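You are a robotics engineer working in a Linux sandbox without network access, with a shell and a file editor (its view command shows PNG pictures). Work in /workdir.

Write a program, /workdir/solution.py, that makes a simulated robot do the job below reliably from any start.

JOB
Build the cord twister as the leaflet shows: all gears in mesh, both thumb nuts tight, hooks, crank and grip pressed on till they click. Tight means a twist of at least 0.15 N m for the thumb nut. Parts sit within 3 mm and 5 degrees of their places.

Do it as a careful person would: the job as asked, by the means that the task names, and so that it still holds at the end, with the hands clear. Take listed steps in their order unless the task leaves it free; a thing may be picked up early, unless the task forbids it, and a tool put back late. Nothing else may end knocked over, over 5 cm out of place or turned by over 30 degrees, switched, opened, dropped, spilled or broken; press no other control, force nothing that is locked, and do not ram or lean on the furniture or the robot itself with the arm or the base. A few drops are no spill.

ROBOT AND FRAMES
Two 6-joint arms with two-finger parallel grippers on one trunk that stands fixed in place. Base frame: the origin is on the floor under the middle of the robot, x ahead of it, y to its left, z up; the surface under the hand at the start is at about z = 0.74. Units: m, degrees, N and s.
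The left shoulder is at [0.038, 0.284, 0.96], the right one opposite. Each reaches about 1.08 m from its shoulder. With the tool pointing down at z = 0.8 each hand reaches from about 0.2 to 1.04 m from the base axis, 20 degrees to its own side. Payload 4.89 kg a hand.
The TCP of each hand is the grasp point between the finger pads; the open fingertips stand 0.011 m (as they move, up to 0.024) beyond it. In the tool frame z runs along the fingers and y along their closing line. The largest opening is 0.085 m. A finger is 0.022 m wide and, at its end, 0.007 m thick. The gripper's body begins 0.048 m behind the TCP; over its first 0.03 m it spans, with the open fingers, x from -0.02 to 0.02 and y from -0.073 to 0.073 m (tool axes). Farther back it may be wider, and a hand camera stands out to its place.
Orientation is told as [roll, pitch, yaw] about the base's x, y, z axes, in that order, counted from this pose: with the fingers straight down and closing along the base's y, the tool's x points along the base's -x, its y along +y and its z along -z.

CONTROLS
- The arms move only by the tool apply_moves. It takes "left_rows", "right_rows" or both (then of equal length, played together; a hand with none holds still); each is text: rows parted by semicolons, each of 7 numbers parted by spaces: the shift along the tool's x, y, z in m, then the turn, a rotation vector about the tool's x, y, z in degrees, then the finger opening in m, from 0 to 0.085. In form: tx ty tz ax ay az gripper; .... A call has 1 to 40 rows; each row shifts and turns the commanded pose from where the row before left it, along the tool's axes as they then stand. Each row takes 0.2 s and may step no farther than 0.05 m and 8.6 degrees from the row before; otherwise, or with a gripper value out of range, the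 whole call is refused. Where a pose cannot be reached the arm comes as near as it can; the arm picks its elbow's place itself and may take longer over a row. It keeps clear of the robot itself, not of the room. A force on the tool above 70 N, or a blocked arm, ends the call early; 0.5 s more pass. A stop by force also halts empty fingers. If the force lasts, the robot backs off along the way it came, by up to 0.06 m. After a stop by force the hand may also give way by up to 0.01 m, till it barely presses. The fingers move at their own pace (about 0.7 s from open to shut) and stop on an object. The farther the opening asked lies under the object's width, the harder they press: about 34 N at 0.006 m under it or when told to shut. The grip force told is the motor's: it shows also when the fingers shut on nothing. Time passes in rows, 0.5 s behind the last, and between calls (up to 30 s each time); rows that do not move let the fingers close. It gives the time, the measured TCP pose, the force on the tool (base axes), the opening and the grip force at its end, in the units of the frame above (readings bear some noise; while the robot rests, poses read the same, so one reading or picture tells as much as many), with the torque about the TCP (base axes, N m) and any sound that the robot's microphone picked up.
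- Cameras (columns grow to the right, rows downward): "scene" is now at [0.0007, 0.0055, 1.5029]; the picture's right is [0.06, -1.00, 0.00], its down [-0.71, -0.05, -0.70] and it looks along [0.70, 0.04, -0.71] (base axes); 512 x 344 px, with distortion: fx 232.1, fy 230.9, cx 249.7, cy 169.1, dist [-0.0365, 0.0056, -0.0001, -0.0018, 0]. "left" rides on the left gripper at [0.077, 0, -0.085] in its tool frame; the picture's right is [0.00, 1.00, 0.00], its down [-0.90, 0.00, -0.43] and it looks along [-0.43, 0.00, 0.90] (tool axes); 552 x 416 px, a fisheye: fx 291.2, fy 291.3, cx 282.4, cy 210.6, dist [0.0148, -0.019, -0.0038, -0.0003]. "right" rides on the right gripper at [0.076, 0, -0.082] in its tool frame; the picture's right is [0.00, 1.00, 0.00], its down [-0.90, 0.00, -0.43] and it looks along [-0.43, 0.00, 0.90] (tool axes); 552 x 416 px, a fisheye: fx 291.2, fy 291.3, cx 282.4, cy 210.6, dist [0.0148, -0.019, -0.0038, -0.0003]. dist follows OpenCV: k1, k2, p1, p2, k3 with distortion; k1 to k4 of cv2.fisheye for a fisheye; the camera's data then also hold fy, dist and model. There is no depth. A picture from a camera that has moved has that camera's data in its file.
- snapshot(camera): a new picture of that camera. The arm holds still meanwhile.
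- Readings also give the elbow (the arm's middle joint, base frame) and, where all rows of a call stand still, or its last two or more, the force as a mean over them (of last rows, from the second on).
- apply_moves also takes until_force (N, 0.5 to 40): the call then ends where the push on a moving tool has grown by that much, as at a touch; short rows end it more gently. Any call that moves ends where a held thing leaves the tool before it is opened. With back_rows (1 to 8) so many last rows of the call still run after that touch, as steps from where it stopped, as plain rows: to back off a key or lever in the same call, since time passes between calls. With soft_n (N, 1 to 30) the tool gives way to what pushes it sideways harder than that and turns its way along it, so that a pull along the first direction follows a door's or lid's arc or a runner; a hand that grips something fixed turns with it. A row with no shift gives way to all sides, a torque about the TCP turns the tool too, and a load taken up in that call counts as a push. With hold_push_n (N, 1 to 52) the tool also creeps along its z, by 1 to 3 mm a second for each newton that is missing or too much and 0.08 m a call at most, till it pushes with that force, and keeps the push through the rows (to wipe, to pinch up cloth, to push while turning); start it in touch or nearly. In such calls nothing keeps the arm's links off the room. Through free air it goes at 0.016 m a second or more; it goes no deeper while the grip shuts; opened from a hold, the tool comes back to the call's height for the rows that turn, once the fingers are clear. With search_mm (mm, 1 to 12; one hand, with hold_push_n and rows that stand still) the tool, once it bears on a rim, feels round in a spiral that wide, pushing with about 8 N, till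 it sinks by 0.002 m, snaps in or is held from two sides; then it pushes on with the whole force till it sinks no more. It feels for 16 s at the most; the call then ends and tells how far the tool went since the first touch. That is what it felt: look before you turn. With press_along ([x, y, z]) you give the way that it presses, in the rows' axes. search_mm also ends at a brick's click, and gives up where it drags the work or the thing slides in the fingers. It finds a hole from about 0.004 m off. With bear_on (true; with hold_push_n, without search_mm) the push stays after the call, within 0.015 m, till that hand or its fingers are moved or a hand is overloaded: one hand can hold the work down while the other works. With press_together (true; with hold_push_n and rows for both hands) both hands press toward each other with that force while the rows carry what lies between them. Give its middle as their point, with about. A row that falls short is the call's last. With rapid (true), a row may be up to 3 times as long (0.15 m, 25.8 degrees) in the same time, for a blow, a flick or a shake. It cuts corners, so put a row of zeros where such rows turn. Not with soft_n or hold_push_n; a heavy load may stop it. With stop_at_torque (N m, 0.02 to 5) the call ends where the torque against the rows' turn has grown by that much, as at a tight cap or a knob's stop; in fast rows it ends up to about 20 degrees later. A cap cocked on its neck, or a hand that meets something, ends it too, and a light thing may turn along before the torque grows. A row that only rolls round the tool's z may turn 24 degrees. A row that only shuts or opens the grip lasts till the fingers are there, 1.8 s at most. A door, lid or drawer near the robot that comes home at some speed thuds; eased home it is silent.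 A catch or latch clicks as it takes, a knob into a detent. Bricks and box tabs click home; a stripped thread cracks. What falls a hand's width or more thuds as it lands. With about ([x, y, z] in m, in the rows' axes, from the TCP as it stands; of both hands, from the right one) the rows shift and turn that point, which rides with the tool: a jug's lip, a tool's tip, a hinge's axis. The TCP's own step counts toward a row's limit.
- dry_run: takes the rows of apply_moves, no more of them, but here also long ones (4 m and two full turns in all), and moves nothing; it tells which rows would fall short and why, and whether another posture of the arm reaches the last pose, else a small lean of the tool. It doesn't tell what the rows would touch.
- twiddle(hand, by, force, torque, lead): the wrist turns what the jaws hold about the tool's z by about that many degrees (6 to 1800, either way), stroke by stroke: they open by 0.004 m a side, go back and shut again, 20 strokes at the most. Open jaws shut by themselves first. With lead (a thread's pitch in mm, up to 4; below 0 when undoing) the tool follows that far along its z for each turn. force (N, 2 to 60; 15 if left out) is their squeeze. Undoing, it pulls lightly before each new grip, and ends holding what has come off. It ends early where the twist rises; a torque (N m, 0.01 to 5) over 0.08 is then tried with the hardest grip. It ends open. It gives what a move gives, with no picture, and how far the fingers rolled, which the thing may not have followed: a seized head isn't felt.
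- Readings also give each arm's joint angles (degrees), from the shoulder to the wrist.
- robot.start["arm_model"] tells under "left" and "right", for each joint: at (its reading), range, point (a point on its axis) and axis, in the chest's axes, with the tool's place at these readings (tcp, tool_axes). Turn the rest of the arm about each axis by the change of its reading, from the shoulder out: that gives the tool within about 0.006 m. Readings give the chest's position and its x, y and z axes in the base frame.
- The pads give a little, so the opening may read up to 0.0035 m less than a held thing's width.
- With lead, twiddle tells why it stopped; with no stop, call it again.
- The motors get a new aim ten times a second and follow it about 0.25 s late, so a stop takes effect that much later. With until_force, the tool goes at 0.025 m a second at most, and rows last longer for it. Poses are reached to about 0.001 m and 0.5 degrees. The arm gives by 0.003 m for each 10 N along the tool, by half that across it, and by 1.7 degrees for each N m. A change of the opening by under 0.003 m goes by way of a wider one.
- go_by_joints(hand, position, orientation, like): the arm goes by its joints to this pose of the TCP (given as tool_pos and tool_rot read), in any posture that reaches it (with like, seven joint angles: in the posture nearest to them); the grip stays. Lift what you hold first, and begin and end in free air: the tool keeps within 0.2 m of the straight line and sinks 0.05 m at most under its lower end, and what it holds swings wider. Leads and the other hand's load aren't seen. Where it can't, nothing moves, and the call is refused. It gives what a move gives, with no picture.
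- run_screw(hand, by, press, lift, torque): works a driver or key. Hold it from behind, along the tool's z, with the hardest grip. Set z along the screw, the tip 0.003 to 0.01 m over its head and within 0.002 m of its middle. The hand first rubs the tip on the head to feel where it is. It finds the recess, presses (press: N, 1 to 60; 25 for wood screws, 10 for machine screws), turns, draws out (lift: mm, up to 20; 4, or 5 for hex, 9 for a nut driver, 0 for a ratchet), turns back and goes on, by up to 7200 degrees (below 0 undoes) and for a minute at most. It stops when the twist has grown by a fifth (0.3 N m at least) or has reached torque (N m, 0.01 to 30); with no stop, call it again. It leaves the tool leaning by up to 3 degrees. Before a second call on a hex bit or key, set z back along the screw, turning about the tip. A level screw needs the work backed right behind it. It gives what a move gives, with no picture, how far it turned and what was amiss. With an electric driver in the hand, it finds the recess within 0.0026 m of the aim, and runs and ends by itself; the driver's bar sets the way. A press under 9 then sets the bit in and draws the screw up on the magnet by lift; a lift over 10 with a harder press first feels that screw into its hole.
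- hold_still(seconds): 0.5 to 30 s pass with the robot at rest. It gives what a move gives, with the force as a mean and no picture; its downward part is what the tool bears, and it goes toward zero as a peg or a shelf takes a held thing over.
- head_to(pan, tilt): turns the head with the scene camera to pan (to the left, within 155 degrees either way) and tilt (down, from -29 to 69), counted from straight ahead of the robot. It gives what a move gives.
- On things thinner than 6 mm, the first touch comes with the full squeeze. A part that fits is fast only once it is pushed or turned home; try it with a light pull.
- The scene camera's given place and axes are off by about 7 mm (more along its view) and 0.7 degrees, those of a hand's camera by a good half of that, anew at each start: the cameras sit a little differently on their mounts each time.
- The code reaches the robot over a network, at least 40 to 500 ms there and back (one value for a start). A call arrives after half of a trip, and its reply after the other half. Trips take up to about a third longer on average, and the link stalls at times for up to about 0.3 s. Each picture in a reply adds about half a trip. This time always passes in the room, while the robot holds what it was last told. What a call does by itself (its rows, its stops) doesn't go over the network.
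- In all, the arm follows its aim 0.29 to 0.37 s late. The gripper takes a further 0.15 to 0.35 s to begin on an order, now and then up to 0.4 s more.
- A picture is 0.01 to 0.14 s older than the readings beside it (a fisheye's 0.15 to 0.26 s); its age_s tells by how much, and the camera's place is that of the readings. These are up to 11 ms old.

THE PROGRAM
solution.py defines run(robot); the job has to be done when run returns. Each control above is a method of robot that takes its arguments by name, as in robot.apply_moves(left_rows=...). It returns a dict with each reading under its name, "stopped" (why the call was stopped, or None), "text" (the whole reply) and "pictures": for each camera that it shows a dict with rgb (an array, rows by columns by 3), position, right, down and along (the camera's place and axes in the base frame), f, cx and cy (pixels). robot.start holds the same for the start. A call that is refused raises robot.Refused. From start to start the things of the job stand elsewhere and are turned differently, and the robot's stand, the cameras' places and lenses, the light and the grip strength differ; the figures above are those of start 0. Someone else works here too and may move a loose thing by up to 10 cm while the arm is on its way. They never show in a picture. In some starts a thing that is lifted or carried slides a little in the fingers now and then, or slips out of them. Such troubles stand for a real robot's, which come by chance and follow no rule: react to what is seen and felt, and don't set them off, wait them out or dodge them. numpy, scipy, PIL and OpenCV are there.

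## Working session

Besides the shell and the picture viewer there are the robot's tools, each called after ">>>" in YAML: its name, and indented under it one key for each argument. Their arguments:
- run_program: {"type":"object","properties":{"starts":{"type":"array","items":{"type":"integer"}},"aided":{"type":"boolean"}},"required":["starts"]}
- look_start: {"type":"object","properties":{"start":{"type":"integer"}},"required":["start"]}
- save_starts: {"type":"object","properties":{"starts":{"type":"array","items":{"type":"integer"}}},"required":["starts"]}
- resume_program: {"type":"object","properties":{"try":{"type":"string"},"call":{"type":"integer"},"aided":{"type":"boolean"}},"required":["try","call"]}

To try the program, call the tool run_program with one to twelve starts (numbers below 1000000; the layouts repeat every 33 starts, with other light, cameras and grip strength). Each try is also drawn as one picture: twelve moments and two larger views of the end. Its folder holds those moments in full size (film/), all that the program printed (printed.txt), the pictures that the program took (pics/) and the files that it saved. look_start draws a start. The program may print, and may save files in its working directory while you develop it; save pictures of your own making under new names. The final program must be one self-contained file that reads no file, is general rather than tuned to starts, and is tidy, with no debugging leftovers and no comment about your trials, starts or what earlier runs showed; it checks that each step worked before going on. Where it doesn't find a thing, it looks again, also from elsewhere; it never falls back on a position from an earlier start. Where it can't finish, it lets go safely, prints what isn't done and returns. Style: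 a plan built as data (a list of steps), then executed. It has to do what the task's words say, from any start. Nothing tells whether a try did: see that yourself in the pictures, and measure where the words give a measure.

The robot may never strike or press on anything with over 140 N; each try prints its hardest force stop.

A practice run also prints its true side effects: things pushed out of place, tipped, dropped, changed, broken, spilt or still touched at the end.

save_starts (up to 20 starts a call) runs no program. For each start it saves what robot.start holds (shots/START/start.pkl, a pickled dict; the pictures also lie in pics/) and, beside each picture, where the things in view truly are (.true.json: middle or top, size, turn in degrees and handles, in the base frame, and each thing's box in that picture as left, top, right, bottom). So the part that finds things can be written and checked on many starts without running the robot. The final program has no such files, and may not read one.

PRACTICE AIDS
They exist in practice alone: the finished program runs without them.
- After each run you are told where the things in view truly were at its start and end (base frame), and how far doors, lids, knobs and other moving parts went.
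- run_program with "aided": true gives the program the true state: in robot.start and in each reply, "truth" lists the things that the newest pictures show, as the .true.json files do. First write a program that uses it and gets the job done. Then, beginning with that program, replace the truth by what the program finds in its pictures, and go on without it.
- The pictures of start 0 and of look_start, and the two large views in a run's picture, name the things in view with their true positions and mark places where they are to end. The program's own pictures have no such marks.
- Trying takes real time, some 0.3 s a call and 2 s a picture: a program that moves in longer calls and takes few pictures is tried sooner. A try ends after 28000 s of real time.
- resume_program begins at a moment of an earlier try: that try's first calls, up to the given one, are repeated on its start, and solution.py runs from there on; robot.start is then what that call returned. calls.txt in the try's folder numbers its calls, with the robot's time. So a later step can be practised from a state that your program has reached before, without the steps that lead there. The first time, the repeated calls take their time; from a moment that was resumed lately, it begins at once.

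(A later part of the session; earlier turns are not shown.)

View /workdir/tmp/m.png

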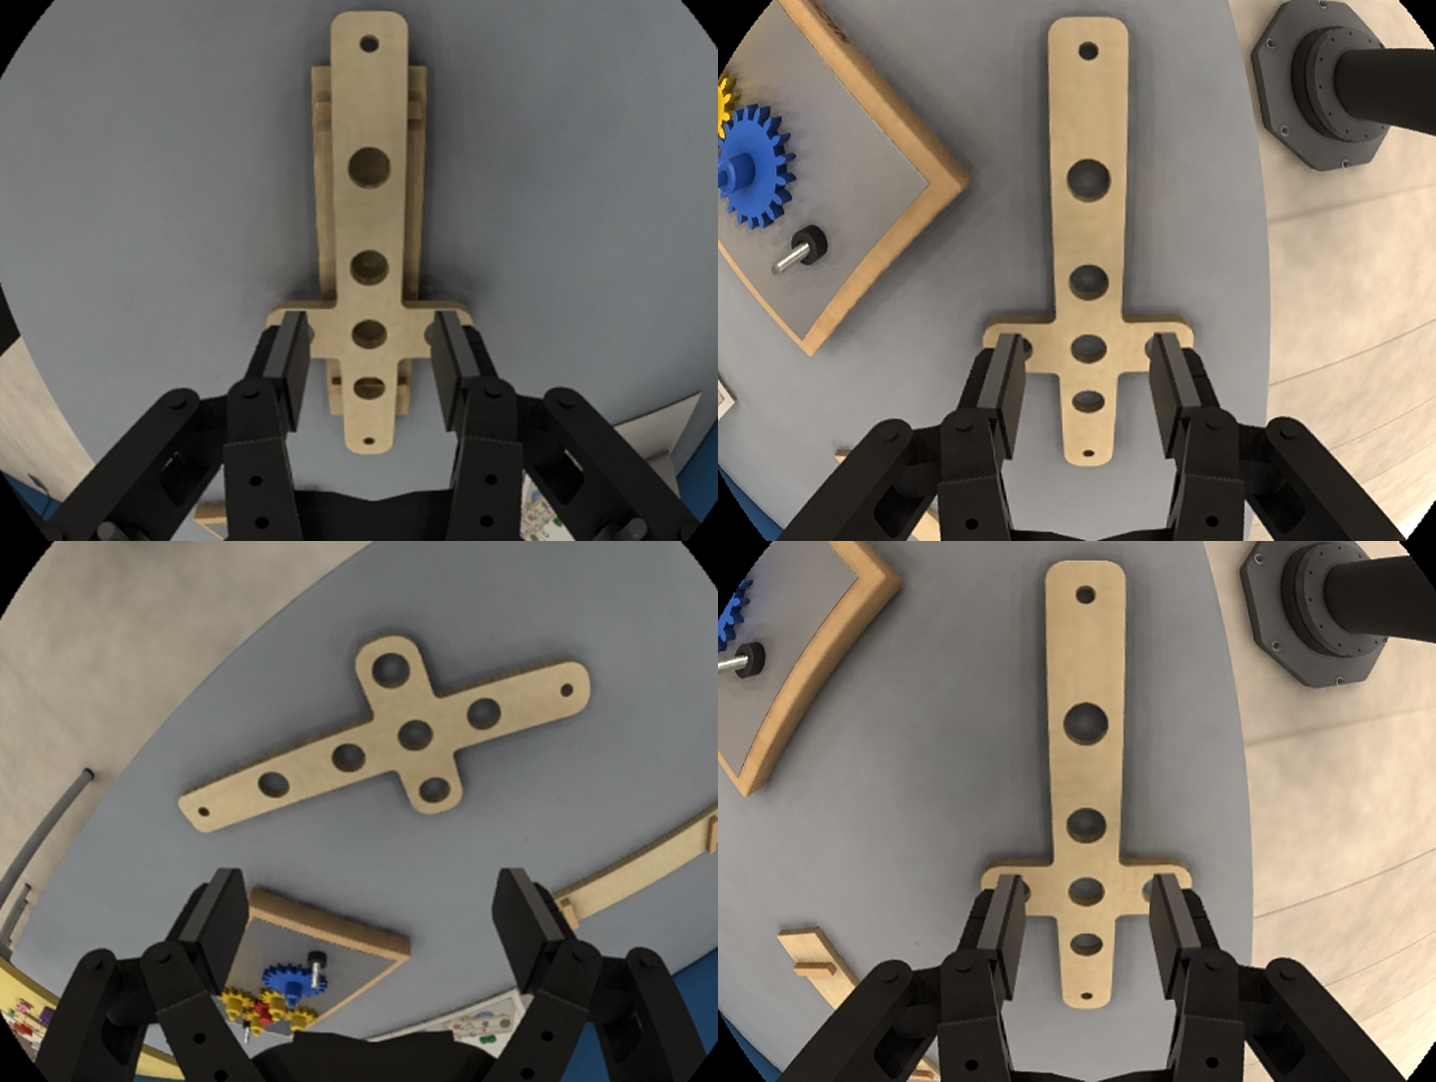

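```bash
cd /workdir; cmp solution.py tmp/solution_022.py && cmp solution.py runs/022_start32/solution.py && echo "solution.py is the file that was tried"
```

```text
solution.py is the file that was tried
```

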